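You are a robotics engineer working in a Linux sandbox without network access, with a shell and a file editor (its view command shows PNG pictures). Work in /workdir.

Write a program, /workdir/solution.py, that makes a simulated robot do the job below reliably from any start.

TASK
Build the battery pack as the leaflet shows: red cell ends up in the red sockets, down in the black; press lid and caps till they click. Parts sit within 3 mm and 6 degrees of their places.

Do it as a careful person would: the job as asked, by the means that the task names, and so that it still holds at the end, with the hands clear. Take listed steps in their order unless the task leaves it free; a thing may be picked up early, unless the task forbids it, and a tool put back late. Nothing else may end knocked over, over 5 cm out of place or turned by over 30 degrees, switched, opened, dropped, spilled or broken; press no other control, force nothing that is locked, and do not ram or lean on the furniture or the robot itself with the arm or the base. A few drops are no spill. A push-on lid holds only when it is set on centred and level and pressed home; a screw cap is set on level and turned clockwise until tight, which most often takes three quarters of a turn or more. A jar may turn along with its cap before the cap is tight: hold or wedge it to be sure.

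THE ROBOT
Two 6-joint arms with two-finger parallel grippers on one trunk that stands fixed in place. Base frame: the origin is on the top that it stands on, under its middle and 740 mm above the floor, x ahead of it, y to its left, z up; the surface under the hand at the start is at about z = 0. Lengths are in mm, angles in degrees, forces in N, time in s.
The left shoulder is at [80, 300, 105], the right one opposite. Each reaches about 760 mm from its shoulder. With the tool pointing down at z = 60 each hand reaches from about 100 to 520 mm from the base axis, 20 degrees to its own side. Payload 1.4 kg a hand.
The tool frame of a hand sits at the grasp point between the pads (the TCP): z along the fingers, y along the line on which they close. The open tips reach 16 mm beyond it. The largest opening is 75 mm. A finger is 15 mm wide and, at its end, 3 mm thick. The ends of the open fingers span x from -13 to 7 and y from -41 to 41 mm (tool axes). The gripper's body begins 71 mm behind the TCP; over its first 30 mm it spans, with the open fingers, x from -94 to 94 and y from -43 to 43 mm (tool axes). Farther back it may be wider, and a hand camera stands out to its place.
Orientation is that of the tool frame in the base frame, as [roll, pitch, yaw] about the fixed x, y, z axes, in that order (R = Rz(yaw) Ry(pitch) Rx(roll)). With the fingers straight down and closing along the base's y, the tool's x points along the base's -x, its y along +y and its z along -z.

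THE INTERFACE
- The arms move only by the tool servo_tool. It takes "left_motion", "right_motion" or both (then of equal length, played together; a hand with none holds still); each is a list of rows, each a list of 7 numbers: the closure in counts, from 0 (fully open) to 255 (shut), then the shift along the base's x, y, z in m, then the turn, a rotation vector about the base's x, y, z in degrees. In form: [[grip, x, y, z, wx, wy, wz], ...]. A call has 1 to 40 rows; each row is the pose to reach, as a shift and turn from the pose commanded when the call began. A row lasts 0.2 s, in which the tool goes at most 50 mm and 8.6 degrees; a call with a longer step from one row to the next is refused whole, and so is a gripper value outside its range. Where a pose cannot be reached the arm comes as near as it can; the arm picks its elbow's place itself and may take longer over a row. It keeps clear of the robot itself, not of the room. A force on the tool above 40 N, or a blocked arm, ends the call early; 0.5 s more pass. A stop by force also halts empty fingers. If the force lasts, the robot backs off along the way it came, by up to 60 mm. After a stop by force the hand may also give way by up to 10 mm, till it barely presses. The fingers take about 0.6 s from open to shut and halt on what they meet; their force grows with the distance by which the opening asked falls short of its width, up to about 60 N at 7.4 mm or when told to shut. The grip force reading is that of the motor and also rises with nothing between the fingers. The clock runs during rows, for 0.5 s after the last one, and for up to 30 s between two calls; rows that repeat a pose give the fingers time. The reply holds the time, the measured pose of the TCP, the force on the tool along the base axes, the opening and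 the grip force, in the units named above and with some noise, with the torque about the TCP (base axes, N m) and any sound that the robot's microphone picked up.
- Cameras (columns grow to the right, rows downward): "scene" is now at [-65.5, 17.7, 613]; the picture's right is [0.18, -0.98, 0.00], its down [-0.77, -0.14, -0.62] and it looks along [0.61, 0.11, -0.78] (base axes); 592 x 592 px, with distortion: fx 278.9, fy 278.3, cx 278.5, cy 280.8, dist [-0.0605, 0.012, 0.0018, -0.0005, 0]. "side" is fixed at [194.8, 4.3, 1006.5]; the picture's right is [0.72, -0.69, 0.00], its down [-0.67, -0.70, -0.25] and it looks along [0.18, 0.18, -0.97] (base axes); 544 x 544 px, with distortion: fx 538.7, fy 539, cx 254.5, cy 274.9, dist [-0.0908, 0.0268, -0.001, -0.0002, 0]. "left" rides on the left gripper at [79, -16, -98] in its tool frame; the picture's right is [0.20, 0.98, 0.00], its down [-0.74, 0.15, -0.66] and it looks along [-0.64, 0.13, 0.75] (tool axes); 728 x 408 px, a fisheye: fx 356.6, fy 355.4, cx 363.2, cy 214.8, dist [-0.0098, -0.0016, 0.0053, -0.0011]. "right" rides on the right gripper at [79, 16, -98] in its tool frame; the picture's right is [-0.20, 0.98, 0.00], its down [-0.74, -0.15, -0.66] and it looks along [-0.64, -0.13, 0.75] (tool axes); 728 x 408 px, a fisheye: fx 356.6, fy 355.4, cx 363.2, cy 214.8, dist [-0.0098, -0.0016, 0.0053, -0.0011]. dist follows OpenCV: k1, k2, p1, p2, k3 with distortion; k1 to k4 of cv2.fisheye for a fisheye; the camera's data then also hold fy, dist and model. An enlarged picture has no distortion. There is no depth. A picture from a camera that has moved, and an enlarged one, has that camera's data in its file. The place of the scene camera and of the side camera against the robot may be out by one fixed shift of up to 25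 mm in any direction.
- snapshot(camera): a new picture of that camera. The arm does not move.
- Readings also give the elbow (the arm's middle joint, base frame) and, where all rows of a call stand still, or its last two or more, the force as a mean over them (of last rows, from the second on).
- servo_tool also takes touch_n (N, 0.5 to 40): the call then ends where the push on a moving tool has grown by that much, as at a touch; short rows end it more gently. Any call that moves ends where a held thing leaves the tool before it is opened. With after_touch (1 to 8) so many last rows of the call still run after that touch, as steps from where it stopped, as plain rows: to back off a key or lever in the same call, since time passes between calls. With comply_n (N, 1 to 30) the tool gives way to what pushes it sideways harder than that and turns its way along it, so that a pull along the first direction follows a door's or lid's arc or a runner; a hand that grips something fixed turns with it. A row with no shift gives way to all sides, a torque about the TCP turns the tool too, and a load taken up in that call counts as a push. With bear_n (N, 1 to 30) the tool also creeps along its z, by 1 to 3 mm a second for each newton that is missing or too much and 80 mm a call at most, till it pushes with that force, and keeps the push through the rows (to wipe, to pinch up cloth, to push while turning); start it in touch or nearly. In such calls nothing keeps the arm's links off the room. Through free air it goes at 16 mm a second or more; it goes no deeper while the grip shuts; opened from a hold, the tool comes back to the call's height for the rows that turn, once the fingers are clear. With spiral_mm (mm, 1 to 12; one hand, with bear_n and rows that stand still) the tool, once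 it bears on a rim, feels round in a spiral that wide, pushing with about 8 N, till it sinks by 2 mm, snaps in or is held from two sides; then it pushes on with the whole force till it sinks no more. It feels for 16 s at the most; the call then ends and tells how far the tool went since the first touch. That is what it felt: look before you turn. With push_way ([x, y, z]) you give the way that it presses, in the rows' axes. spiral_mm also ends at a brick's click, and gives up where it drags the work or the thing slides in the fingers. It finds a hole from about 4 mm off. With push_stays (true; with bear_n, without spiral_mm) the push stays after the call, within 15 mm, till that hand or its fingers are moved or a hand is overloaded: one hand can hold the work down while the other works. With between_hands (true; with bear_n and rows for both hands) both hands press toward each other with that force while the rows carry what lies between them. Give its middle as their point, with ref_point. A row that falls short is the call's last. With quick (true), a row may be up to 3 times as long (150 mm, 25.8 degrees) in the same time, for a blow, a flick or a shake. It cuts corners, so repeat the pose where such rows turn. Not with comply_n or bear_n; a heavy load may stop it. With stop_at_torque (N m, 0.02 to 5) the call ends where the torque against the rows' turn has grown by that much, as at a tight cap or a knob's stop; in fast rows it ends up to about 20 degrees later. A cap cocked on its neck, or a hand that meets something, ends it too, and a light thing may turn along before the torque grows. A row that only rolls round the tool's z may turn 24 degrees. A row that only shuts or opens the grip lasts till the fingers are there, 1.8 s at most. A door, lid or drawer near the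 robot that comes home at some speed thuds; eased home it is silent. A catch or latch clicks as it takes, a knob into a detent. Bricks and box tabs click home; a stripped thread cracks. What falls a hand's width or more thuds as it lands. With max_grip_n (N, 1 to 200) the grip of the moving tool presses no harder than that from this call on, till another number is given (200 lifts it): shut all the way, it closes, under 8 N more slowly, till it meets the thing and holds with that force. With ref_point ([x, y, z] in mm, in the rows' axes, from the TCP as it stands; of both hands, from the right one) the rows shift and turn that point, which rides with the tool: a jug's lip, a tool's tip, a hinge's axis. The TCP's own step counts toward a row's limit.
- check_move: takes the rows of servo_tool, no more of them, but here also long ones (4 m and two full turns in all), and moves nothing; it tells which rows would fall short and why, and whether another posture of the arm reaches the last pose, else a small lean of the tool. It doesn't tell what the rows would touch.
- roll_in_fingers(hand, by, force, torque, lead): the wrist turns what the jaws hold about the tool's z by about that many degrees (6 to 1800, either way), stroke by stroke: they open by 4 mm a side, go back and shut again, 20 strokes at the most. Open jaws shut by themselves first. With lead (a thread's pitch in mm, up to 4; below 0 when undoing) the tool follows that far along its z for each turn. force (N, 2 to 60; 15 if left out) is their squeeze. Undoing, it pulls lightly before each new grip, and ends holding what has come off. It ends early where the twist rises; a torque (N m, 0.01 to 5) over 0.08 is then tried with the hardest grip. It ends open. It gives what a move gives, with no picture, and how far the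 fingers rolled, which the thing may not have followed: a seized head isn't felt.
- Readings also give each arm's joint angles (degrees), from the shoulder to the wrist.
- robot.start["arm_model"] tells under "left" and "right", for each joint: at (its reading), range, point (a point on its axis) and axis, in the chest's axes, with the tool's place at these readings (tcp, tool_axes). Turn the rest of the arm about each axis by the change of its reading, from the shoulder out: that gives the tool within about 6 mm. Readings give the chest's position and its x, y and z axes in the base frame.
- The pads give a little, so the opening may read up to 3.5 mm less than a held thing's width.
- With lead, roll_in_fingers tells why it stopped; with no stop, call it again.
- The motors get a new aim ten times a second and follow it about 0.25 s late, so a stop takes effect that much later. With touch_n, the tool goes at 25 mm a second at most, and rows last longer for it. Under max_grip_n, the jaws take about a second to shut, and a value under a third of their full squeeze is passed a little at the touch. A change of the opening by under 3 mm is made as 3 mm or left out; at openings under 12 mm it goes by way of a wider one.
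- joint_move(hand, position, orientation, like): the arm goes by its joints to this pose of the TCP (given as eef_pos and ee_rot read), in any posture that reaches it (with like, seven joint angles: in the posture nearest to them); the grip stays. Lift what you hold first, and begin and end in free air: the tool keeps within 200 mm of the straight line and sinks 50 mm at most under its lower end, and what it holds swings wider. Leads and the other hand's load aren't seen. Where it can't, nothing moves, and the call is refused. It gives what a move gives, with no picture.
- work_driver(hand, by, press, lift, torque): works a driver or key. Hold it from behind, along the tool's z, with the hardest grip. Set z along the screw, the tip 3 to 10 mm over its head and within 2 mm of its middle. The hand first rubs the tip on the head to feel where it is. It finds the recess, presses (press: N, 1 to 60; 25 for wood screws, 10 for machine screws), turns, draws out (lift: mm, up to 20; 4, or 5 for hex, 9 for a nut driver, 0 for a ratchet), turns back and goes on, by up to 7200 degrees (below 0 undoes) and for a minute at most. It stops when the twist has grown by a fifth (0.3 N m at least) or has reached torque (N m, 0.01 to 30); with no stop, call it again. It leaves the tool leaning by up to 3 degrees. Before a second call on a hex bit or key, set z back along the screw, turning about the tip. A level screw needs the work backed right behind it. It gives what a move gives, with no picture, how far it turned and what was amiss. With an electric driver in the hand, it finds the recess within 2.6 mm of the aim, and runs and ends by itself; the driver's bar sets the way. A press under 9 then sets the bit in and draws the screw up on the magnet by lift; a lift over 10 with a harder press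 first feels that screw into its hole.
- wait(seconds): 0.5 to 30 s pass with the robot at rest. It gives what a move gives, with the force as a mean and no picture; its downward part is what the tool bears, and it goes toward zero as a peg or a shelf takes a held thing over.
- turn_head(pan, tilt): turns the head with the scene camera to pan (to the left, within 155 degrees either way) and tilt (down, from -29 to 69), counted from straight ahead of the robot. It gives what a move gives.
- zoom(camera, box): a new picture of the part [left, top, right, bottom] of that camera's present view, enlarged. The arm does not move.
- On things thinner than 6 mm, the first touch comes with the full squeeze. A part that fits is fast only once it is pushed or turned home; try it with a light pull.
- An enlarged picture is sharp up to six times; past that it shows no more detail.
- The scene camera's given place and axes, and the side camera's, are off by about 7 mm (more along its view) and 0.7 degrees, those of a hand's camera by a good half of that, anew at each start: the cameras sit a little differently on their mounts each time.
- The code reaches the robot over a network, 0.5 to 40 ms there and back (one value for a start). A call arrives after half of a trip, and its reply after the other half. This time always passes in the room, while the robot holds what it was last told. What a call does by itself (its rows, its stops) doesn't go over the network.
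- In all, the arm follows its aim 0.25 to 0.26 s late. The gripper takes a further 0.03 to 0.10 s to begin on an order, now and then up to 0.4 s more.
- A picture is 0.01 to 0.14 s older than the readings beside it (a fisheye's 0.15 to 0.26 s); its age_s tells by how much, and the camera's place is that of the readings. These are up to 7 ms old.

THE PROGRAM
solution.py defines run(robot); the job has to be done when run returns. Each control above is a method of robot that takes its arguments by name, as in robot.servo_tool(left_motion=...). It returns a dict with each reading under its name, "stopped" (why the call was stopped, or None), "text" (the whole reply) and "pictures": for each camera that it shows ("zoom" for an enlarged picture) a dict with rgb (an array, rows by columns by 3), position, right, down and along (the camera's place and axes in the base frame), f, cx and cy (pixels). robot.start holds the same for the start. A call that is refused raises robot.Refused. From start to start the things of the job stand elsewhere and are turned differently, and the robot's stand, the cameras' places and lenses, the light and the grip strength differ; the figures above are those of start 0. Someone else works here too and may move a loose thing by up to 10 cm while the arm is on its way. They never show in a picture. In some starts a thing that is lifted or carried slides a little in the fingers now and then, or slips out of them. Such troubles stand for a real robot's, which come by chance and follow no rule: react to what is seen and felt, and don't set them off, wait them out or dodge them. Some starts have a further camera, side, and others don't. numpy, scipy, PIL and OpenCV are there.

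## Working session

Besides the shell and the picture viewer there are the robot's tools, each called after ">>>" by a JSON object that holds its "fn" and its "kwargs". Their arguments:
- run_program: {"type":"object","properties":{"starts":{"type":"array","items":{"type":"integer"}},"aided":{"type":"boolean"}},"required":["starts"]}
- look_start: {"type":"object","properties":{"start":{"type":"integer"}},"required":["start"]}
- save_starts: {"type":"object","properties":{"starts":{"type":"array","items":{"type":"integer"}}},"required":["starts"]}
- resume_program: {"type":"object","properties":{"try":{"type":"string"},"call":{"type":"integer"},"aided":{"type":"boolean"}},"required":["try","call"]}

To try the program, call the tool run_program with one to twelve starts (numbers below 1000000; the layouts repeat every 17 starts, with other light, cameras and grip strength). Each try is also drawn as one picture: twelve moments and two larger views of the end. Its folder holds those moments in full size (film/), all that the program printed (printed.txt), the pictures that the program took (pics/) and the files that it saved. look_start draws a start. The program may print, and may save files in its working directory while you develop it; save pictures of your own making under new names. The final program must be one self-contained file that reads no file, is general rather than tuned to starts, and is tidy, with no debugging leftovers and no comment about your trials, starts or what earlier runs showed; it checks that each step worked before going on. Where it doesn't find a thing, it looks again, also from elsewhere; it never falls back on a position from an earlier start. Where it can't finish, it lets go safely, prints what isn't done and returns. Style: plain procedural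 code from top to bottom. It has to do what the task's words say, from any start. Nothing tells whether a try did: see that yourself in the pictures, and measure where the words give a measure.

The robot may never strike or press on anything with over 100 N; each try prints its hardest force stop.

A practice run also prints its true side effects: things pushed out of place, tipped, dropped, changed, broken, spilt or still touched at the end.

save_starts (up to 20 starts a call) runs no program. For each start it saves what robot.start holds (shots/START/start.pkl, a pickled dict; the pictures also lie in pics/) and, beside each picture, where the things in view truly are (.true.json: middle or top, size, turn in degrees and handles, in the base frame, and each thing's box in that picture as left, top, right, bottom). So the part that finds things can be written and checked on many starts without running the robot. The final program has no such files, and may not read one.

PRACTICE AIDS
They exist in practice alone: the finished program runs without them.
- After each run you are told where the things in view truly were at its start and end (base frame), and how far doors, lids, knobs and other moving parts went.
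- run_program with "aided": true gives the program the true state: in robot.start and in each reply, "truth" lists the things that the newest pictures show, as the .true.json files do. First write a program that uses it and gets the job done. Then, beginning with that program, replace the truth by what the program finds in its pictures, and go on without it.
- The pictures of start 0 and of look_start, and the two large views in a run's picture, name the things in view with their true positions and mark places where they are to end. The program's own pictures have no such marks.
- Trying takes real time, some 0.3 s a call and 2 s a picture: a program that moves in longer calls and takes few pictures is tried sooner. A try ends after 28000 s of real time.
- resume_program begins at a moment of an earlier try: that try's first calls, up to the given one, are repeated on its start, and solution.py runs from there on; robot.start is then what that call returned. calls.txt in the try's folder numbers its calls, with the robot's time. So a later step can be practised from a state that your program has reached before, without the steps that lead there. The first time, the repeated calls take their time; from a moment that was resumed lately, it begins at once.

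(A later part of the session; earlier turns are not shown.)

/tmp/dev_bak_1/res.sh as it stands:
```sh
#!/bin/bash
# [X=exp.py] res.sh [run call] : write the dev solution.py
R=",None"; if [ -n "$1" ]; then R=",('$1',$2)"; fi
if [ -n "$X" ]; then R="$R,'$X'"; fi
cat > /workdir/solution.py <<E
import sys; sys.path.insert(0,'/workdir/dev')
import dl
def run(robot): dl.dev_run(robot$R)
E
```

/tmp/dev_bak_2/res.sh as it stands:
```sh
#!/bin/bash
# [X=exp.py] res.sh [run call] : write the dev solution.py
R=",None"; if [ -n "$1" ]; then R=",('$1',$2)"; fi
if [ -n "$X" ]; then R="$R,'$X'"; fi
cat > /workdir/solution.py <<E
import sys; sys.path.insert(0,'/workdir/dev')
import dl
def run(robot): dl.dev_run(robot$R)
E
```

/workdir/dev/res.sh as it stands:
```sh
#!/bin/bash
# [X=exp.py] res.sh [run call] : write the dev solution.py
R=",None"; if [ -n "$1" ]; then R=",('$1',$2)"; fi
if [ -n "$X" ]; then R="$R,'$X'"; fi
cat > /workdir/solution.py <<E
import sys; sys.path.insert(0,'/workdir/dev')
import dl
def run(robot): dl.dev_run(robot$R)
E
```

>>> {"fn": "run_program", "kwargs": {"starts": [200,201,202,203,204,205,206,207,208,209,210,211]}}

```text
start 200: the program ran to its end; ended at 1363 s after 830 calls; force stops 0; side effects: none; picture: runs/027_start200/film.png
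truly, at the start (base frame, mm): cell holder middle [361.0, -234.0, 48.0], turned -44.0 degrees; pack cell middle [254.0, -111.0, 33.0], turned 8.0 degrees; pack cell middle [267.0, -254.0, 33.0], turned 74.0 degrees; pack cell middle [165.0, -95.0, 33.0], turned 10.0 degrees; pack cell middle [217.0, -56.0, 33.0], turned -3.0 degrees; pack cell middle [250.0, 54.0, 38.0], turned -41.0 degrees; pack cell middle [251.0, 0.0, 38.0], turned -41.0 degrees; pack cell middle [278.0, -23.0, 38.0], turned -41.0 degrees; pack cell middle [331.0, -17.0, 38.0], turned -41.0 degrees; contact bridge middle [530.0, -225.0, 12.0], turned 90.0 degrees; contact bridge middle [437.0, -478.0, 12.0], turned -77.0 degrees; contact bridge middle [710.0, -332.0, 12.0], turned 173.0 degrees; contact bridge middle [635.0, -624.0, 12.0], turned -40.0 degrees; balancer board middle [435.0, -116.0, 7.0], turned 57.0 degrees; pack lid middle [243.0, -365.0, 5.0], turned -76.0 degrees; red terminal cap middle [657.0, -539.0, 9.0], turned 21.0 degrees
truly, at the end (base frame, mm): cell holder middle [361.0, -234.0, 48.0], turned -44.0 degrees; pack cell middle [361.0, -258.0, 40.0], turned -72.0 degrees; pack cell middle [312.0, -211.0, 40.0], turned 25.0 degrees; pack cell middle [337.0, -235.0, 40.0], turned -95.0 degrees; pack cell middle [386.0, -282.0, 40.0], turned -95.0 degrees; pack cell middle [337.0, -185.0, 40.0], turned -135.0 degrees; pack cell middle [411.0, -256.0, 40.0], turned -104.0 degrees; pack cell middle [386.0, -233.0, 40.0], turned -121.0 degrees; pack cell middle [361.0, -209.0, 40.0], turned -137.0 degrees; contact bridge middle [374.0, -245.0, 75.0], turned 136.0 degrees; contact bridge middle [398.0, -269.0, 75.0], turned -44.0 degrees; contact bridge middle [325.0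, -199.0, 75.0], turned 137.0 degrees; contact bridge middle [349.0, -222.0, 75.0], turned -44.0 degrees; balancer board middle [439.0, -308.0, 35.0], turned -44.0 degrees; pack lid middle [361.0, -234.0, 92.0], turned -44.0 degrees; red terminal cap middle [272.0, -173.0, 36.0], turned 63.0 degrees
The pack is built.

start 201: the program ran to its end; ended at 1275 s after 773 calls; force stops 0; side effects: none; picture: runs/027_start201/film.png
truly, at the start (base frame, mm): cell holder middle [388.0, 194.0, 48.0], turned -137.0 degrees; pack cell middle [515.0, 171.0, 33.0], turned -2.0 degrees; pack cell middle [544.0, 442.0, 33.0], turned -26.0 degrees; pack cell middle [452.0, 91.0, 33.0], turned -167.0 degrees; pack cell middle [464.0, 459.0, 33.0], turned -179.0 degrees; pack cell middle [694.0, 356.0, 38.0], turned -122.0 degrees; pack cell middle [641.0, 346.0, 38.0], turned -122.0 degrees; pack cell middle [622.0, 315.0, 38.0], turned -122.0 degrees; pack cell middle [637.0, 264.0, 38.0], turned -122.0 degrees; contact bridge middle [230.0, -9.0, 12.0], turned -3.0 degrees; contact bridge middle [326.0, -112.0, 12.0], turned -81.0 degrees; contact bridge middle [143.0, 169.0, 12.0], turned -135.0 degrees; contact bridge middle [109.0, -83.0, 12.0], turned 10.0 degrees; balancer board middle [390.0, 27.0, 7.0], turned -73.0 degrees; pack lid middle [251.0, 406.0, 5.0], turned 30.0 degrees; red terminal cap middle [415.0, 114.0, 9.0], turned -84.0 degrees
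truly, at the end (base frame, mm): cell holder middle [388.0, 194.0, 48.0], turned -137.0 degrees; pack cell middle [363.0, 196.0, 40.0], turned 38.0 degrees; pack cell middle [338.0, 172.0, 40.0], turned -69.0 degrees; pack cell middle [388.0, 219.0, 40.0], turned -107.0 degrees; pack cell middle [413.0, 242.0, 40.0], turned -179.0 degrees; pack cell middle [363.0, 146.0, 40.0], turned 176.0 degrees; pack cell middle [388.0, 169.0, 40.0], turned -80.0 degrees; pack cell middle [437.0, 216.0, 40.0], turned -78.0 degrees; pack cell middle [413.0, 192.0, 40.0], turned -75.0 degrees; contact bridge middle [400.0, 206.0, 75.0], turned 43.0 degrees; contact bridge middle [376.0, 183.0, 75.0], turned -137.0 degrees; contact bridge middle [351.0, 159.0, 75.0], turned -137.0 degrees; contact bridge middle [425.0, 229.0, 75.0], turned 43.0 degrees; balancer board middle [308.0, 120.0, 35.0], turned 43.0 degrees; pack lid middle [388.0, 194.0, 92.0], turned 43.0 degrees; red terminal cap middle [454.0, 280.0, 36.0], turned 13.0 degrees
The pack is built.

start 202: the program ran to its end; ended at 1201 s after 720 calls; force stops 0; side effects: none; picture: runs/027_start202/film.png
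truly, at the start (base frame, mm): cell holder middle [279.0, 345.0, 48.0], turned 146.0 degrees; pack cell middle [417.0, 384.0, 33.0], turned 179.0 degrees; pack cell middle [495.0, 500.0, 33.0], turned -35.0 degrees; pack cell middle [452.0, 283.0, 33.0], turned 150.0 degrees; pack cell middle [247.0, 194.0, 33.0], turned -176.0 degrees; pack cell middle [626.0, 431.0, 38.0], turned -141.0 degrees; pack cell middle [573.0, 440.0, 38.0], turned -141.0 degrees; pack cell middle [545.0, 417.0, 38.0], turned -141.0 degrees; pack cell middle [542.0, 363.0, 38.0], turned -141.0 degrees; contact bridge middle [155.0, 235.0, 12.0], turned 10.0 degrees; contact bridge middle [168.0, -52.0, 12.0], turned 108.0 degrees; contact bridge middle [351.0, 95.0, 12.0], turned 20.0 degrees; contact bridge middle [131.0, 31.0, 12.0], turned -95.0 degrees; balancer board middle [418.0, 161.0, 7.0], turned 38.0 degrees; pack lid middle [354.0, 559.0, 5.0], turned -147.0 degrees; red terminal cap middle [360.0, 203.0, 9.0], turned -118.0 degrees
truly, at the end (base frame, mm): cell holder middle [279.0, 345.0, 48.0], turned 146.0 degrees; pack cell middle [303.0, 350.0, 40.0], turned 133.0 degrees; pack cell middle [247.0, 389.0, 40.0], turned -59.0 degrees; pack cell middle [275.0, 369.0, 40.0], turned 116.0 degrees; pack cell middle [332.0, 331.0, 40.0], turned -46.0 degrees; pack cell middle [227.0, 359.0, 40.0], turned -105.0 degrees; pack cell middle [255.0, 340.0, 40.0], turned 173.0 degrees; pack cell middle [283.0, 321.0, 40.0], turned 165.0 degrees; pack cell middle [311.0, 301.0, 40.0], turned -170.0 degrees; contact bridge middle [237.0, 374.0, 75.0], turned -35.0 degrees; contact bridge middle [265.0, 354.0, 75.0], turned -35.0 degrees; contact bridge middle [321.0, 316.0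, 75.0], turned 145.0 degrees; contact bridge middle [293.0, 335.0, 75.0], turned -35.0 degrees; balancer board middle [189.0, 406.0, 35.0], turned -34.0 degrees; pack lid middle [279.0, 345.0, 92.0], turned 145.0 degrees; red terminal cap middle [378.0, 299.0, 36.0], turned -4.0 degrees
The pack is built.

start 203: the program ran to its end; ended at 1321 s after 793 calls; force stops 0; side effects: none; picture: runs/027_start203/film.png
truly, at the start (base frame, mm): cell holder middle [354.0, 244.0, 48.0], turned -129.0 degrees; pack cell middle [668.0, 263.0, 33.0], turned 137.0 degrees; pack cell middle [492.0, 401.0, 33.0], turned 54.0 degrees; pack cell middle [514.0, 567.0, 33.0], turned -37.0 degrees; pack cell middle [487.0, 330.0, 33.0], turned 86.0 degrees; pack cell middle [630.0, 423.0, 38.0], turned -139.0 degrees; pack cell middle [577.0, 429.0, 38.0], turned -139.0 degrees; pack cell middle [550.0, 406.0, 38.0], turned -139.0 degrees; pack cell middle [549.0, 352.0, 38.0], turned -139.0 degrees; contact bridge middle [105.0, -90.0, 12.0], turned -117.0 degrees; contact bridge middle [432.0, 53.0, 12.0], turned 51.0 degrees; contact bridge middle [484.0, 139.0, 12.0], turned -51.0 degrees; contact bridge middle [246.0, 39.0, 12.0], turned -55.0 degrees; balancer board middle [524.0, 262.0, 7.0], turned 44.0 degrees; pack lid middle [337.0, 423.0, 5.0], turned -151.0 degrees; red terminal cap middle [193.0, 58.0, 9.0], turned -28.0 degrees
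truly, at the end (base frame, mm): cell holder middle [354.0, 244.0, 48.0], turned -129.0 degrees; pack cell middle [308.0, 216.0, 40.0], turned 104.0 degrees; pack cell middle [351.0, 268.0, 40.0], turned 77.0 degrees; pack cell middle [329.0, 242.0, 40.0], turned -33.0 degrees; pack cell middle [372.0, 295.0, 40.0], turned 120.0 degrees; pack cell middle [336.0, 193.0, 40.0], turned 159.0 degrees; pack cell middle [357.0, 219.0, 40.0], turned -113.0 degrees; pack cell middle [378.0, 246.0, 40.0], turned -123.0 degrees; pack cell middle [400.0, 272.0, 40.0], turned -80.0 degrees; contact bridge middle [343.0, 231.0, 75.0], turned -129.0 degrees; contact bridge middle [386.0, 283.0, 75.0], turned 50.0 degrees; contact bridge middle [322.0, 205.0, 75.0], turned -130.0 degrees; contact bridge middle [364.0, 257.0, 75.0], turned 50.0 degrees; balancer board middle [285.0, 161.0, 35.0], turned 51.0 degrees; pack lid middle [354.0, 244.0, 93.0], turned -129.0 degrees; red terminal cap middle [408.0, 338.0, 36.0], turned 37.0 degrees
The pack is built.

start 204: the program ran to its end; ended at 1336 s after 834 calls; force stops 0; side effects: none; picture: runs/027_start204/film.png
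truly, at the start (base frame, mm): cell holder middle [369.0, 173.0, 48.0], turned 117.0 degrees; pack cell middle [728.0, 426.0, 33.0], turned -130.0 degrees; pack cell middle [453.0, 355.0, 33.0], turned 53.0 degrees; pack cell middle [428.0, 298.0, 33.0], turned -42.0 degrees; pack cell middle [482.0, 311.0, 33.0], turned 83.0 degrees; pack cell middle [592.0, 271.0, 38.0], turned -131.0 degrees; pack cell middle [538.0, 271.0, 38.0], turned -131.0 degrees; pack cell middle [514.0, 244.0, 38.0], turned -131.0 degrees; pack cell middle [521.0, 190.0, 38.0], turned -131.0 degrees; contact bridge middle [341.0, -115.0, 12.0], turned -4.0 degrees; contact bridge middle [158.0, 232.0, 12.0], turned 112.0 degrees; contact bridge middle [186.0, 118.0, 12.0], turned -44.0 degrees; contact bridge middle [143.0, -64.0, 12.0], turned 130.0 degrees; balancer board middle [226.0, 307.0, 7.0], turned 99.0 degrees; pack lid middle [371.0, 442.0, 5.0], turned 72.0 degrees; red terminal cap middle [201.0, -35.0, 9.0], turned -48.0 degrees
truly, at the end (base frame, mm): cell holder middle [369.0, 173.0, 48.0], turned 117.0 degrees; pack cell middle [362.0, 226.0, 40.0], turned -179.0 degrees; pack cell middle [393.0, 165.0, 40.0], turned -21.0 degrees; pack cell middle [408.0, 135.0, 40.0], turned -65.0 degrees; pack cell middle [377.0, 196.0, 40.0], turned 16.0 degrees; pack cell middle [330.0, 210.0, 40.0], turned -123.0 degrees; pack cell middle [345.0, 180.0, 40.0], turned 161.0 degrees; pack cell middle [360.0, 149.0, 40.0], turned 135.0 degrees; pack cell middle [376.0, 119.0, 40.0], turned -159.0 degrees; contact bridge middle [362.0, 188.0, 75.0], turned 116.0 degrees; contact bridge middle [346.0, 218.0, 75.0], turned 116.0 degrees; contact bridge middle [377.0, 157.0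, 75.0], turned 116.0 degrees; contact bridge middle [392.0, 127.0, 75.0], turned -64.0 degrees; balancer board middle [321.0, 269.0, 35.0], turned -63.0 degrees; pack lid middle [369.0, 173.0, 92.0], turned -63.0 degrees; red terminal cap middle [170.0, -10.0, 9.0], turned 50.0 degrees
Not done: red cap at (-107, -18); black cap at (-107, 18).

start 205: the program ran to its end; ended at 1405 s after 814 calls; force stops 0; side effects: none; picture: runs/027_start205/film.png
truly, at the start (base frame, mm): cell holder middle [372.0, 58.0, 48.0], turned -30.0 degrees; pack cell middle [216.0, 44.0, 33.0], turned -14.0 degrees; pack cell middle [524.0, 312.0, 33.0], turned 179.0 degrees; pack cell middle [253.0, 267.0, 33.0], turned 33.0 degrees; pack cell middle [202.0, 235.0, 33.0], turned 160.0 degrees; pack cell middle [398.0, 324.0, 38.0], turned -90.0 degrees; pack cell middle [358.0, 288.0, 38.0], turned -90.0 degrees; pack cell middle [358.0, 252.0, 38.0], turned -90.0 degrees; pack cell middle [398.0, 216.0, 38.0], turned -90.0 degrees; contact bridge middle [320.0, -130.0, 12.0], turned 83.0 degrees; contact bridge middle [569.0, -258.0, 12.0], turned 72.0 degrees; contact bridge middle [180.0, -180.0, 12.0], turned 143.0 degrees; contact bridge middle [586.0, -357.0, 12.0], turned 148.0 degrees; balancer board middle [287.0, -381.0, 7.0], turned 10.0 degrees; pack lid middle [113.0, 54.0, 5.0], turned -97.0 degrees; red terminal cap middle [391.0, -340.0, 9.0], turned 97.0 degrees
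truly, at the end (base frame, mm): cell holder middle [372.0, 58.0, 48.0], turned -30.0 degrees; pack cell middle [408.0, 17.0, 40.0], turned 26.0 degrees; pack cell middle [348.0, 51.0, 40.0], turned 144.0 degrees; pack cell middle [378.0, 34.0, 40.0], turned -11.0 degrees; pack cell middle [319.0, 68.0, 40.0], turned 129.0 degrees; pack cell middle [426.0, 48.0, 40.0], turned -132.0 degrees; pack cell middle [337.0, 99.0, 40.0], turned -150.0 degrees; pack cell middle [367.0, 82.0, 40.0], turned -58.0 degrees; pack cell middle [396.0, 65.0, 40.0], turned -107.0 degrees; contact bridge middle [417.0, 33.0, 75.0], turned 150.0 degrees; contact bridge middle [387.0, 50.0, 75.0], turned 150.0 degrees; contact bridge middle [358.0, 67.0, 75.0], turned 149.0 degrees; contact bridge middle [329.0, 84.0, 75.0], turned 150.0 degrees; balancer board middle [466.0, 4.0, 35.0], turned 151.0 degrees; pack lid middle [372.0, 58.0, 92.0], turned -30.0 degrees; red terminal cap middle [271.0, 96.0, 36.0], turned 104.0 degrees
The pack is built.

start 206: the program ran to its end; ended at 1589 s after 920 calls; force stops 0; side effects: none; picture: runs/027_start206/film.png
truly, at the start (base frame, mm): cell holder middle [357.0, 261.0, 48.0], turned 41.0 degrees; pack cell middle [687.0, 512.0, 33.0], turned -96.0 degrees; pack cell middle [511.0, 342.0, 33.0], turned -5.0 degrees; pack cell middle [421.0, 450.0, 33.0], turned 39.0 degrees; pack cell middle [341.0, 445.0, 33.0], turned 5.0 degrees; pack cell middle [763.0, 368.0, 38.0], turned -137.0 degrees; pack cell middle [709.0, 372.0, 38.0], turned -137.0 degrees; pack cell middle [683.0, 348.0, 38.0], turned -137.0 degrees; pack cell middle [684.0, 294.0, 38.0], turned -137.0 degrees; contact bridge middle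 [614.0, 212.0, 12.0], turned -65.0 degrees; contact bridge middle [383.0, 162.0, 12.0], turned -38.0 degrees; contact bridge middle [316.0, -134.0, 12.0], turned 95.0 degrees; contact bridge middle [208.0, 102.0, 12.0], turned 22.0 degrees; balancer board middle [494.0, 165.0, 7.0], turned -52.0 degrees; pack lid middle [231.0, 336.0, 5.0], turned 32.0 degrees; red terminal cap middle [249.0, -61.0, 9.0], turned 76.0 degrees
truly, at the end (base frame, mm): cell holder middle [357.0, 261.0, 48.0], turned 41.0 degrees; pack cell middle [330.0, 214.0, 40.0], turned -115.0 degrees; pack cell middle [356.0, 236.0, 40.0], turned 38.0 degrees; pack cell middle [382.0, 258.0, 40.0], turned 62.0 degrees; pack cell middle [408.0, 281.0, 40.0], turned -21.0 degrees; pack cell middle [307.0, 241.0, 40.0], turned 178.0 degrees; pack cell middle [359.0, 286.0, 40.0], turned 160.0 degrees; pack cell middle [333.0, 263.0, 40.0], turned 161.0 degrees; pack cell middle [385.0, 307.0, 40.0], turned -136.0 degrees; contact bridge middle [319.0, 228.0, 75.0], turned -140.0 degrees; contact bridge middle [370.0, 272.0, 75.0], turned -139.0 degrees; contact bridge middle [344.0, 250.0, 75.0], turned 41.0 degrees; contact bridge middle [396.0, 294.0, 75.0], turned 41.0 degrees; balancer board middle [439.0, 331.0, 35.0], turned -139.0 degrees; pack lid middle [358.0, 261.0, 93.0], turned 41.0 degrees; red terminal cap middle [288.0, 178.0, 36.0], turned 131.0 degrees
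The lid slipped in the left hand.
The lid slipped in the left hand.
The pack is built.

start 207: the program ran to its end; ended at 1214 s after 746 calls; force stops 0; side effects: none; picture: runs/027_start207/film.png
truly, at the start (base frame, mm): cell holder middle [385.0, 186.0, 48.0], turned -136.0 degrees; pack cell middle [405.0, 324.0, 33.0], turned -53.0 degrees; pack cell middle [620.0, 501.0, 33.0], turned 8.0 degrees; pack cell middle [512.0, 113.0, 33.0], turned 64.0 degrees; pack cell middle [523.0, 449.0, 33.0], turned -93.0 degrees; pack cell middle [672.0, 330.0, 38.0], turned -165.0 degrees; pack cell middle [626.0, 359.0, 38.0], turned -165.0 degrees; pack cell middle [592.0, 349.0, 38.0], turned -165.0 degrees; pack cell middle [567.0, 301.0, 38.0], turned -165.0 degrees; contact bridge middle [253.0, -45.0, 12.0], turned 132.0 degrees; contact bridge middle [118.0, 85.0, 12.0], turned -126.0 degrees; contact bridge middle [290.0, -170.0, 12.0], turned -139.0 degrees; contact bridge middle [129.0, -129.0, 12.0], turned -100.0 degrees; balancer board middle [446.0, 84.0, 7.0], turned -95.0 degrees; pack lid middle [271.0, 213.0, 5.0], turned 40.0 degrees; red terminal cap middle [270.0, 353.0, 9.0], turned -148.0 degrees
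truly, at the end (base frame, mm): cell holder middle [385.0, 186.0, 48.0], turned -136.0 degrees; pack cell middle [410.0, 233.0, 40.0], turned -34.0 degrees; pack cell middle [336.0, 163.0, 40.0], turned -50.0 degrees; pack cell middle [360.0, 187.0, 40.0], turned 108.0 degrees; pack cell middle [385.0, 210.0, 40.0], turned -75.0 degrees; pack cell middle [361.0, 137.0, 40.0], turned 139.0 degrees; pack cell middle [385.0, 161.0, 40.0], turned -167.0 degrees; pack cell middle [410.0, 184.0, 40.0], turned -143.0 degrees; pack cell middle [434.0, 208.0, 40.0], turned -126.0 degrees; contact bridge middle [397.0, 197.0, 75.0], turned -136.0 degrees; contact bridge middle [422.0, 221.0, 75.0], turned -136.0 degrees; contact bridge middle [348.0, 150.0, 75.0], turned -137.0 degrees; contact bridge middle [373.0, 174.0, 75.0], turned -136.0 degrees; balancer board middle [307.0, 111.0, 35.0], turned 44.0 degrees; pack lid middle [385.0, 186.0, 92.0], turned 44.0 degrees; red terminal cap middle [450.0, 273.0, 36.0], turned 14.0 degrees
The pack is built.

start 208: the program ran to its end; ended at 1368 s after 786 calls; force stops 0; side effects: none; picture: runs/027_start208/film.png
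truly, at the start (base frame, mm): cell holder middle [410.0, 221.0, 48.0], turned 89.0 degrees; pack cell middle [512.0, 356.0, 33.0], turned 83.0 degrees; pack cell middle [197.0, 575.0, 33.0], turned 67.0 degrees; pack cell middle [403.0, 593.0, 33.0], turned 1.0 degrees; pack cell middle [294.0, 533.0, 33.0], turned 109.0 degrees; pack cell middle [367.0, 514.0, 38.0], turned -84.0 degrees; pack cell middle [331.0, 474.0, 38.0], turned -84.0 degrees; pack cell middle [335.0, 438.0, 38.0], turned -84.0 degrees; pack cell middle [379.0, 406.0, 38.0], turned -84.0 degrees; contact bridge middle [240.0, -143.0, 12.0], turned -155.0 degrees; contact bridge middle [309.0, 141.0, 12.0], turned -42.0 degrees; contact bridge middle [524.0, 127.0, 12.0], turned 151.0 degrees; contact bridge middle [212.0, 32.0, 12.0], turned -37.0 degrees; balancer board middle [227.0, 138.0, 9.0], turned 70.0 degrees; pack lid middle [197.0, 255.0, 5.0], turned -70.0 degrees; red terminal cap middle [518.0, 37.0, 9.0], turned 116.0 degrees
truly, at the end (base frame, mm): cell holder middle [410.0, 221.0, 48.0], turned 89.0 degrees; pack cell middle [429.0, 271.0, 40.0], turned 15.0 degrees; pack cell middle [428.0, 169.0, 40.0], turned 50.0 degrees; pack cell middle [428.0, 237.0, 40.0], turned -41.0 degrees; pack cell middle [428.0, 204.0, 40.0], turned 66.0 degrees; pack cell middle [392.0, 204.0, 40.0], turned 164.0 degrees; pack cell middle [393.0, 272.0, 40.0], turned 149.0 degrees; pack cell middle [393.0, 238.0, 40.0], turned 87.0 degrees; pack cell middle [392.0, 170.0, 40.0], turned 93.0 degrees; contact bridge middle [410.0, 238.0, 75.0], turned -91.0 degrees; contact bridge middle [410.0, 204.0, 75.0], turned -91.0 degrees; contact bridge middle [411.0, 272.0, 75.0], turned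 89.0 degrees; contact bridge middle [410.0, 170.0, 75.0], turned 89.0 degrees; balancer board middle [412.0, 328.0, 35.0], turned 89.0 degrees; pack lid middle [410.0, 221.0, 92.0], turned 89.0 degrees; red terminal cap middle [427.0, 114.0, 36.0], turned 132.0 degrees
The pack is built.

start 209: the program ran to its end; ended at 1306 s after 805 calls; force stops 0; side effects: none; picture: runs/027_start209/film.png
truly, at the start (base frame, mm): cell holder middle [428.0, 239.0, 48.0], turned 36.0 degrees; pack cell middle [516.0, 444.0, 33.0], turned -62.0 degrees; pack cell middle [425.0, 374.0, 33.0], turned 90.0 degrees; pack cell middle [572.0, 497.0, 33.0], turned 22.0 degrees; pack cell middle [624.0, 321.0, 33.0], turned 173.0 degrees; pack cell middle [652.0, 443.0, 38.0], turned -135.0 degrees; pack cell middle [598.0, 445.0, 38.0], turned -135.0 degrees; pack cell middle [573.0, 420.0, 38.0], turned -135.0 degrees; pack cell middle [576.0, 366.0, 38.0], turned -135.0 degrees; contact bridge middle [135.0, 176.0, 12.0], turned -108.0 degrees; contact bridge middle [299.0, 452.0, 12.0], turned 125.0 degrees; contact bridge middle [269.0, -105.0, 12.0], turned -119.0 degrees; contact bridge middle [227.0, 191.0, 12.0], turned -125.0 degrees; balancer board middle [68.0, 78.0, 7.0], turned -98.0 degrees; pack lid middle [190.0, 340.0, 5.0], turned -47.0 degrees; red terminal cap middle [198.0, -85.0, 9.0], turned 167.0 degrees
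truly, at the end (base frame, mm): cell holder middle [428.0, 239.0, 48.0], turned 36.0 degrees; pack cell middle [452.0, 234.0, 40.0], turned -40.0 degrees; pack cell middle [480.0, 254.0, 40.0], turned 70.0 degrees; pack cell middle [425.0, 214.0, 40.0], turned 29.0 degrees; pack cell middle [397.0, 194.0, 40.0], turned -151.0 degrees; pack cell middle [376.0, 224.0, 40.0], turned 166.0 degrees; pack cell middle [404.0, 243.0, 40.0], turned -125.0 degrees; pack cell middle [431.0, 263.0, 40.0], turned -137.0 degrees; pack cell middle [459.0, 283.0, 40.0], turned -130.0 degrees; contact bridge middle [387.0, 209.0, 75.0], turned -145.0 degrees; contact bridge middle [469.0, 268.0, 75.0], turned 36.0 degrees; contact bridge middle [414.0, 228.0, 75.0], turned -144.0 degrees; contact bridge middle [442.0, 249.0, 75.0], turned -144.0 degrees; balancer board middle [516.0, 302.0, 35.0], turned 36.0 degrees; pack lid middle [428.0, 239.0, 92.0], turned 36.0 degrees; red terminal cap middle [352.0, 162.0, 36.0], turned 110.0 degrees
The pack is built.

start 210: the program ran to its end; ended at 1291 s after 720 calls; force stops 0; side effects: none; picture: runs/027_start210/film.png
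truly, at the start (base frame, mm): cell holder middle [356.0, 30.0, 48.0], turned 6.0 degrees; pack cell middle [96.0, -146.0, 33.0], turned -139.0 degrees; pack cell middle [366.0, 129.0, 33.0], turned -123.0 degrees; pack cell middle [128.0, 25.0, 33.0], turned -127.0 degrees; pack cell middle [54.0, -69.0, 33.0], turned 107.0 degrees; pack cell middle [69.0, 145.0, 38.0], turned 4.0 degrees; pack cell middle [107.0, 107.0, 38.0], turned 4.0 degrees; pack cell middle [143.0, 109.0, 38.0], turned 4.0 degrees; pack cell middle [177.0, 151.0, 38.0], turned 4.0 degrees; contact bridge middle [417.0, 197.0, 12.0], turned 61.0 degrees; contact bridge middle [643.0, 114.0, 12.0], turned 176.0 degrees; contact bridge middle [691.0, 184.0, 12.0], turned -91.0 degrees; contact bridge middle [685.0, -45.0, 12.0], turned -36.0 degrees; balancer board middle [370.0, -122.0, 7.0], turned -58.0 degrees; pack lid middle [380.0, -62.0, 5.0], turned 0.0 degrees; red terminal cap middle [625.0, 11.0, 9.0], turned 23.0 degrees
truly, at the end (base frame, mm): cell holder middle [356.0, 30.0, 48.0], turned 6.0 degrees; pack cell middle [307.0, 7.0, 40.0], turned -177.0 degrees; pack cell middle [341.0, 10.0, 40.0], turned -86.0 degrees; pack cell middle [408.0, 17.0, 40.0], turned 177.0 degrees; pack cell middle [374.0, 14.0, 40.0], turned 38.0 degrees; pack cell middle [303.0, 42.0, 40.0], turned -70.0 degrees; pack cell middle [337.0, 46.0, 40.0], turned -71.0 degrees; pack cell middle [371.0, 49.0, 40.0], turned 27.0 degrees; pack cell middle [404.0, 53.0, 40.0], turned 36.0 degrees; contact bridge middle [406.0, 35.0, 75.0], turned 6.0 degrees; contact bridge middle [373.0, 31.0, 75.0], turned -174.0 degrees; contact bridge middle [305.0, 24.0, 75.0], turned -174.0 degrees; contact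 bridge middle [339.0, 27.0, 75.0], turned 6.0 degrees; balancer board middle [464.0, 41.0, 35.0], turned 6.0 degrees; pack lid middle [356.0, 30.0, 93.0], turned 6.0 degrees; red terminal cap middle [625.0, 11.0, 9.0], turned 23.0 degrees
Not done: red cap at (-107, -18).

start 211: the program ran to its end; ended at 1217 s after 730 calls; force stops 0; side effects: none; picture: runs/027_start211/film.png
truly, at the start (base frame, mm): cell holder middle [450.0, 174.0, 48.0], turned -79.0 degrees; pack cell middle [492.0, 468.0, 33.0], turned 141.0 degrees; pack cell middle [729.0, 259.0, 33.0], turned 74.0 degrees; pack cell middle [569.0, 539.0, 33.0], turned 0.0 degrees; pack cell middle [671.0, 250.0, 33.0], turned -40.0 degrees; pack cell middle [615.0, 359.0, 38.0], turned -157.0 degrees; pack cell middle [566.0, 381.0, 38.0], turned -157.0 degrees; pack cell middle [533.0, 367.0, 38.0], turned -157.0 degrees; pack cell middle [516.0, 316.0, 38.0], turned -157.0 degrees; contact bridge middle [170.0, 175.0, 12.0], turned -113.0 degrees; contact bridge middle [305.0, -85.0, 12.0], turned 147.0 degrees; contact bridge middle [215.0, 55.0, 12.0], turned 90.0 degrees; contact bridge middle [250.0, 295.0, 12.0], turned -41.0 degrees; balancer board middle [283.0, 234.0, 7.0], turned -66.0 degrees; pack lid middle [339.0, 385.0, 5.0], turned 101.0 degrees; red terminal cap middle [94.0, 16.0, 9.0], turned 79.0 degrees
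truly, at the end (base frame, mm): cell holder middle [450.0, 174.0, 48.0], turned -79.0 degrees; pack cell middle [442.0, 120.0, 40.0], turned 63.0 degrees; pack cell middle [422.0, 220.0, 40.0], turned 87.0 degrees; pack cell middle [435.0, 154.0, 40.0], turned -93.0 degrees; pack cell middle [429.0, 187.0, 40.0], turned -71.0 degrees; pack cell middle [457.0, 227.0, 40.0], turned -136.0 degrees; pack cell middle [464.0, 194.0, 40.0], turned 133.0 degrees; pack cell middle [471.0, 161.0, 40.0], turned 129.0 degrees; pack cell middle [477.0, 127.0, 40.0], turned 117.0 degrees; contact bridge middle [440.0, 224.0, 75.0], turned -79.0 degrees; contact bridge middle [447.0, 190.0, 75.0], turned -79.0 degrees; contact bridge middle [460.0, 124.0, 75.0], turned 101.0 degrees; contact bridge middle [453.0, 157.0, 75.0], turned -78.0 degrees; balancer board middle [471.0, 68.0, 35.0], turned 102.0 degrees; pack lid middle [450.0, 174.0, 92.0], turned -79.0 degrees; red terminal cap middle [411.0, 275.0, 36.0], turned 42.0 degrees
The pack is built.
```

View /workdir/runs/027_start204/film.png

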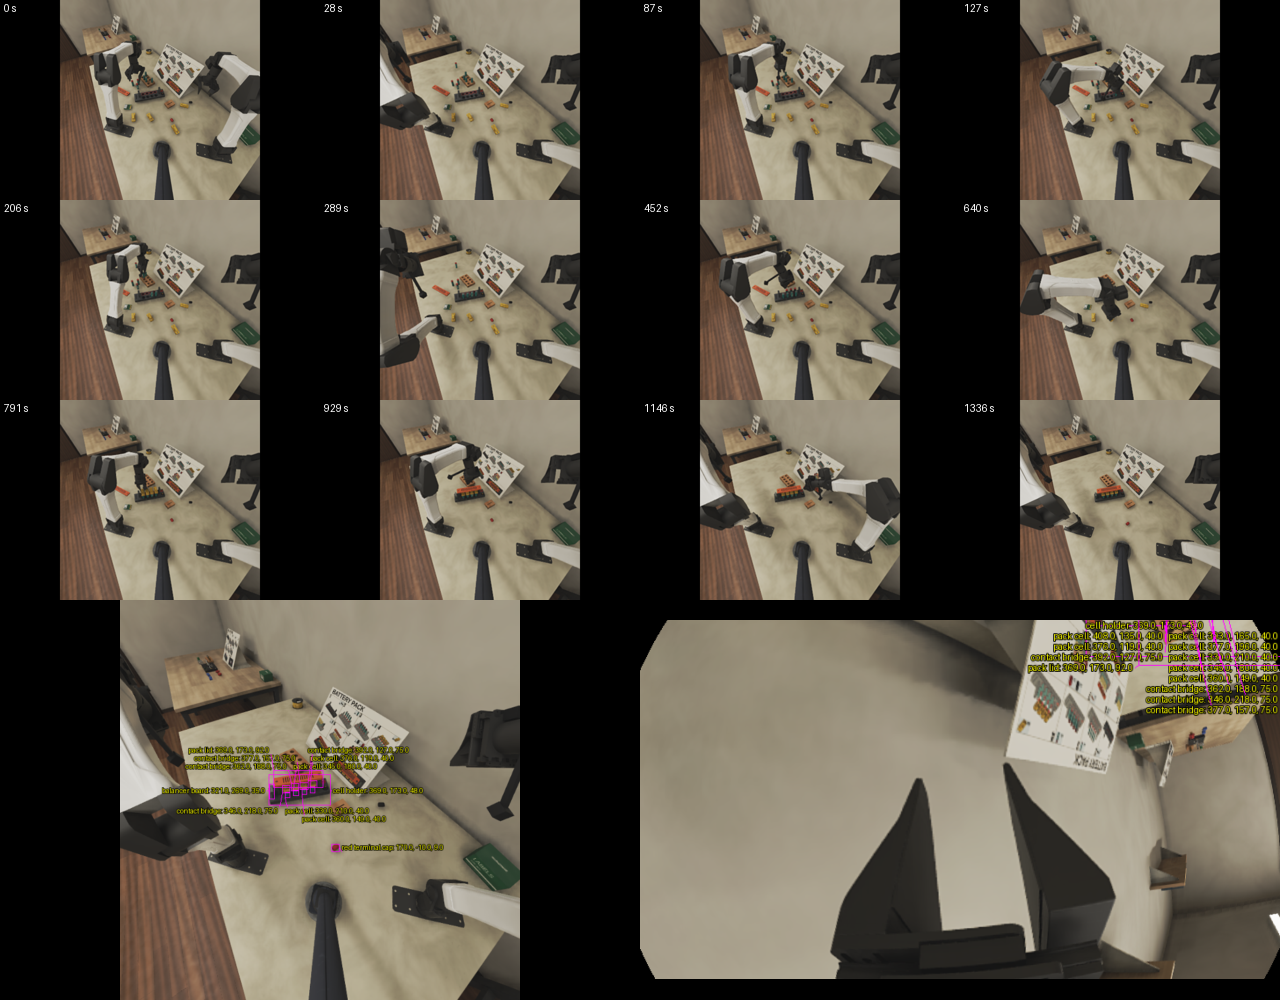

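```bash
cd /workdir/runs; ls 027_start204 027_start204/film; for s in 204 210; do echo == $s; awk '{print $4}' 027_start$s/calls.txt | tail -260 | cut -c1-5 | uniq -c | awk '{printf "%s%s ", substr($2,1,2),$1}'; echo; done; tail -3 027_start204/calls.txt | cut -c1-300; ls 027_start204/pics | tail -5
```

```text
027_start204:
calls.txt
film
film.png
pics
printed.txt
solution.py

027_start204/film:
00_0s.png
01_28s.png
02_87s.png
03_127s.png
04_206s.png
05_289s.png
06_452s.png
07_640s.png
08_791s.png
09_929s.png
10_1146s.png
11_1336s.png
== 204
sn1 se1 sn1 se1 sn1 se7 sn1 se2 zo1 se3 sn1 se1 sn1 se1 sn1 se6 sn1 se4 sn1 se4 sn1 se8 sn1 se3 sn1 se1 sn1 se1 sn1 se6 sn1 se4 sn1 zo1 se3 sn1 se4 sn1 zo1 se3 sn1 se2 sn1 zo1 se5 sn1 se2 sn1 se4 sn1 se8 sn1 se1 sn1 se1 sn1 se1 sn1 se6 sn1 se2 sn1 se4 sn1 zo1 se3 sn1 se3 sn1 se4 sn1 se4 sn1 se7 sn1 se1 sn1 se1 sn1 se1 sn1 se7 sn1 se2 sn1 se2 sn1 se4 sn1 se4 sn1 se4 sn1 se8 sn1 se1 sn1 se1 sn1 se1 sn1 se6 sn1 se2 sn1 se2 sn1 se4 sn1 se4 sn1 se4 sn1 se5 sn1 se1 sn1 se1 sn1 se1 sn1 se10 
== 210
se13 sn1 se3 sn1 se1 sn1 se1 sn1 se9 sn1 se4 sn1 se4 sn1 zo1 se5 sn1 se2 zo1 se3 sn1 se1 sn1 se1 sn1 se5 sn1 se4 sn1 zo1 se3 sn1 zo1 se5 sn1 se6 sn1 se1 sn1 se1 sn1 se8 sn1 se4 sn1 zo1 se4 sn1 zo1 se8 sn1 se2 zo1 se3 sn1 se1 sn1 se1 sn1 se9 sn1 se4 sn1 zo1 se4 sn1 zo1 se9 sn1 se2 sn1 se1 sn1 se1 sn1 se11 sn1 se2 zo1 se3 sn1 se1 sn1 se1 sn1 se6 sn1 se4 sn1 zo1 se4 sn1 zo1 se7 sn1 zo1 se7 sn1 se6 sn1 se1 sn1 se1 sn1 se8 sn1 se2 tu1 sn4 
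832 1326.4 s servo_tool
833 1331.9 s servo_tool
834 1336.5 s servo_tool
879_right.png
881_right.json
881_right.png
883_right.json
883_right.png
```

```bash
cd /workdir/dev; cp ../solution.py /workdir/dev/built_027.py; ./res.sh; cat ../solution.py
```

```text
import sys; sys.path.insert(0,'/workdir/dev')
import dl
def run(robot): dl.dev_run(robot,None)
```

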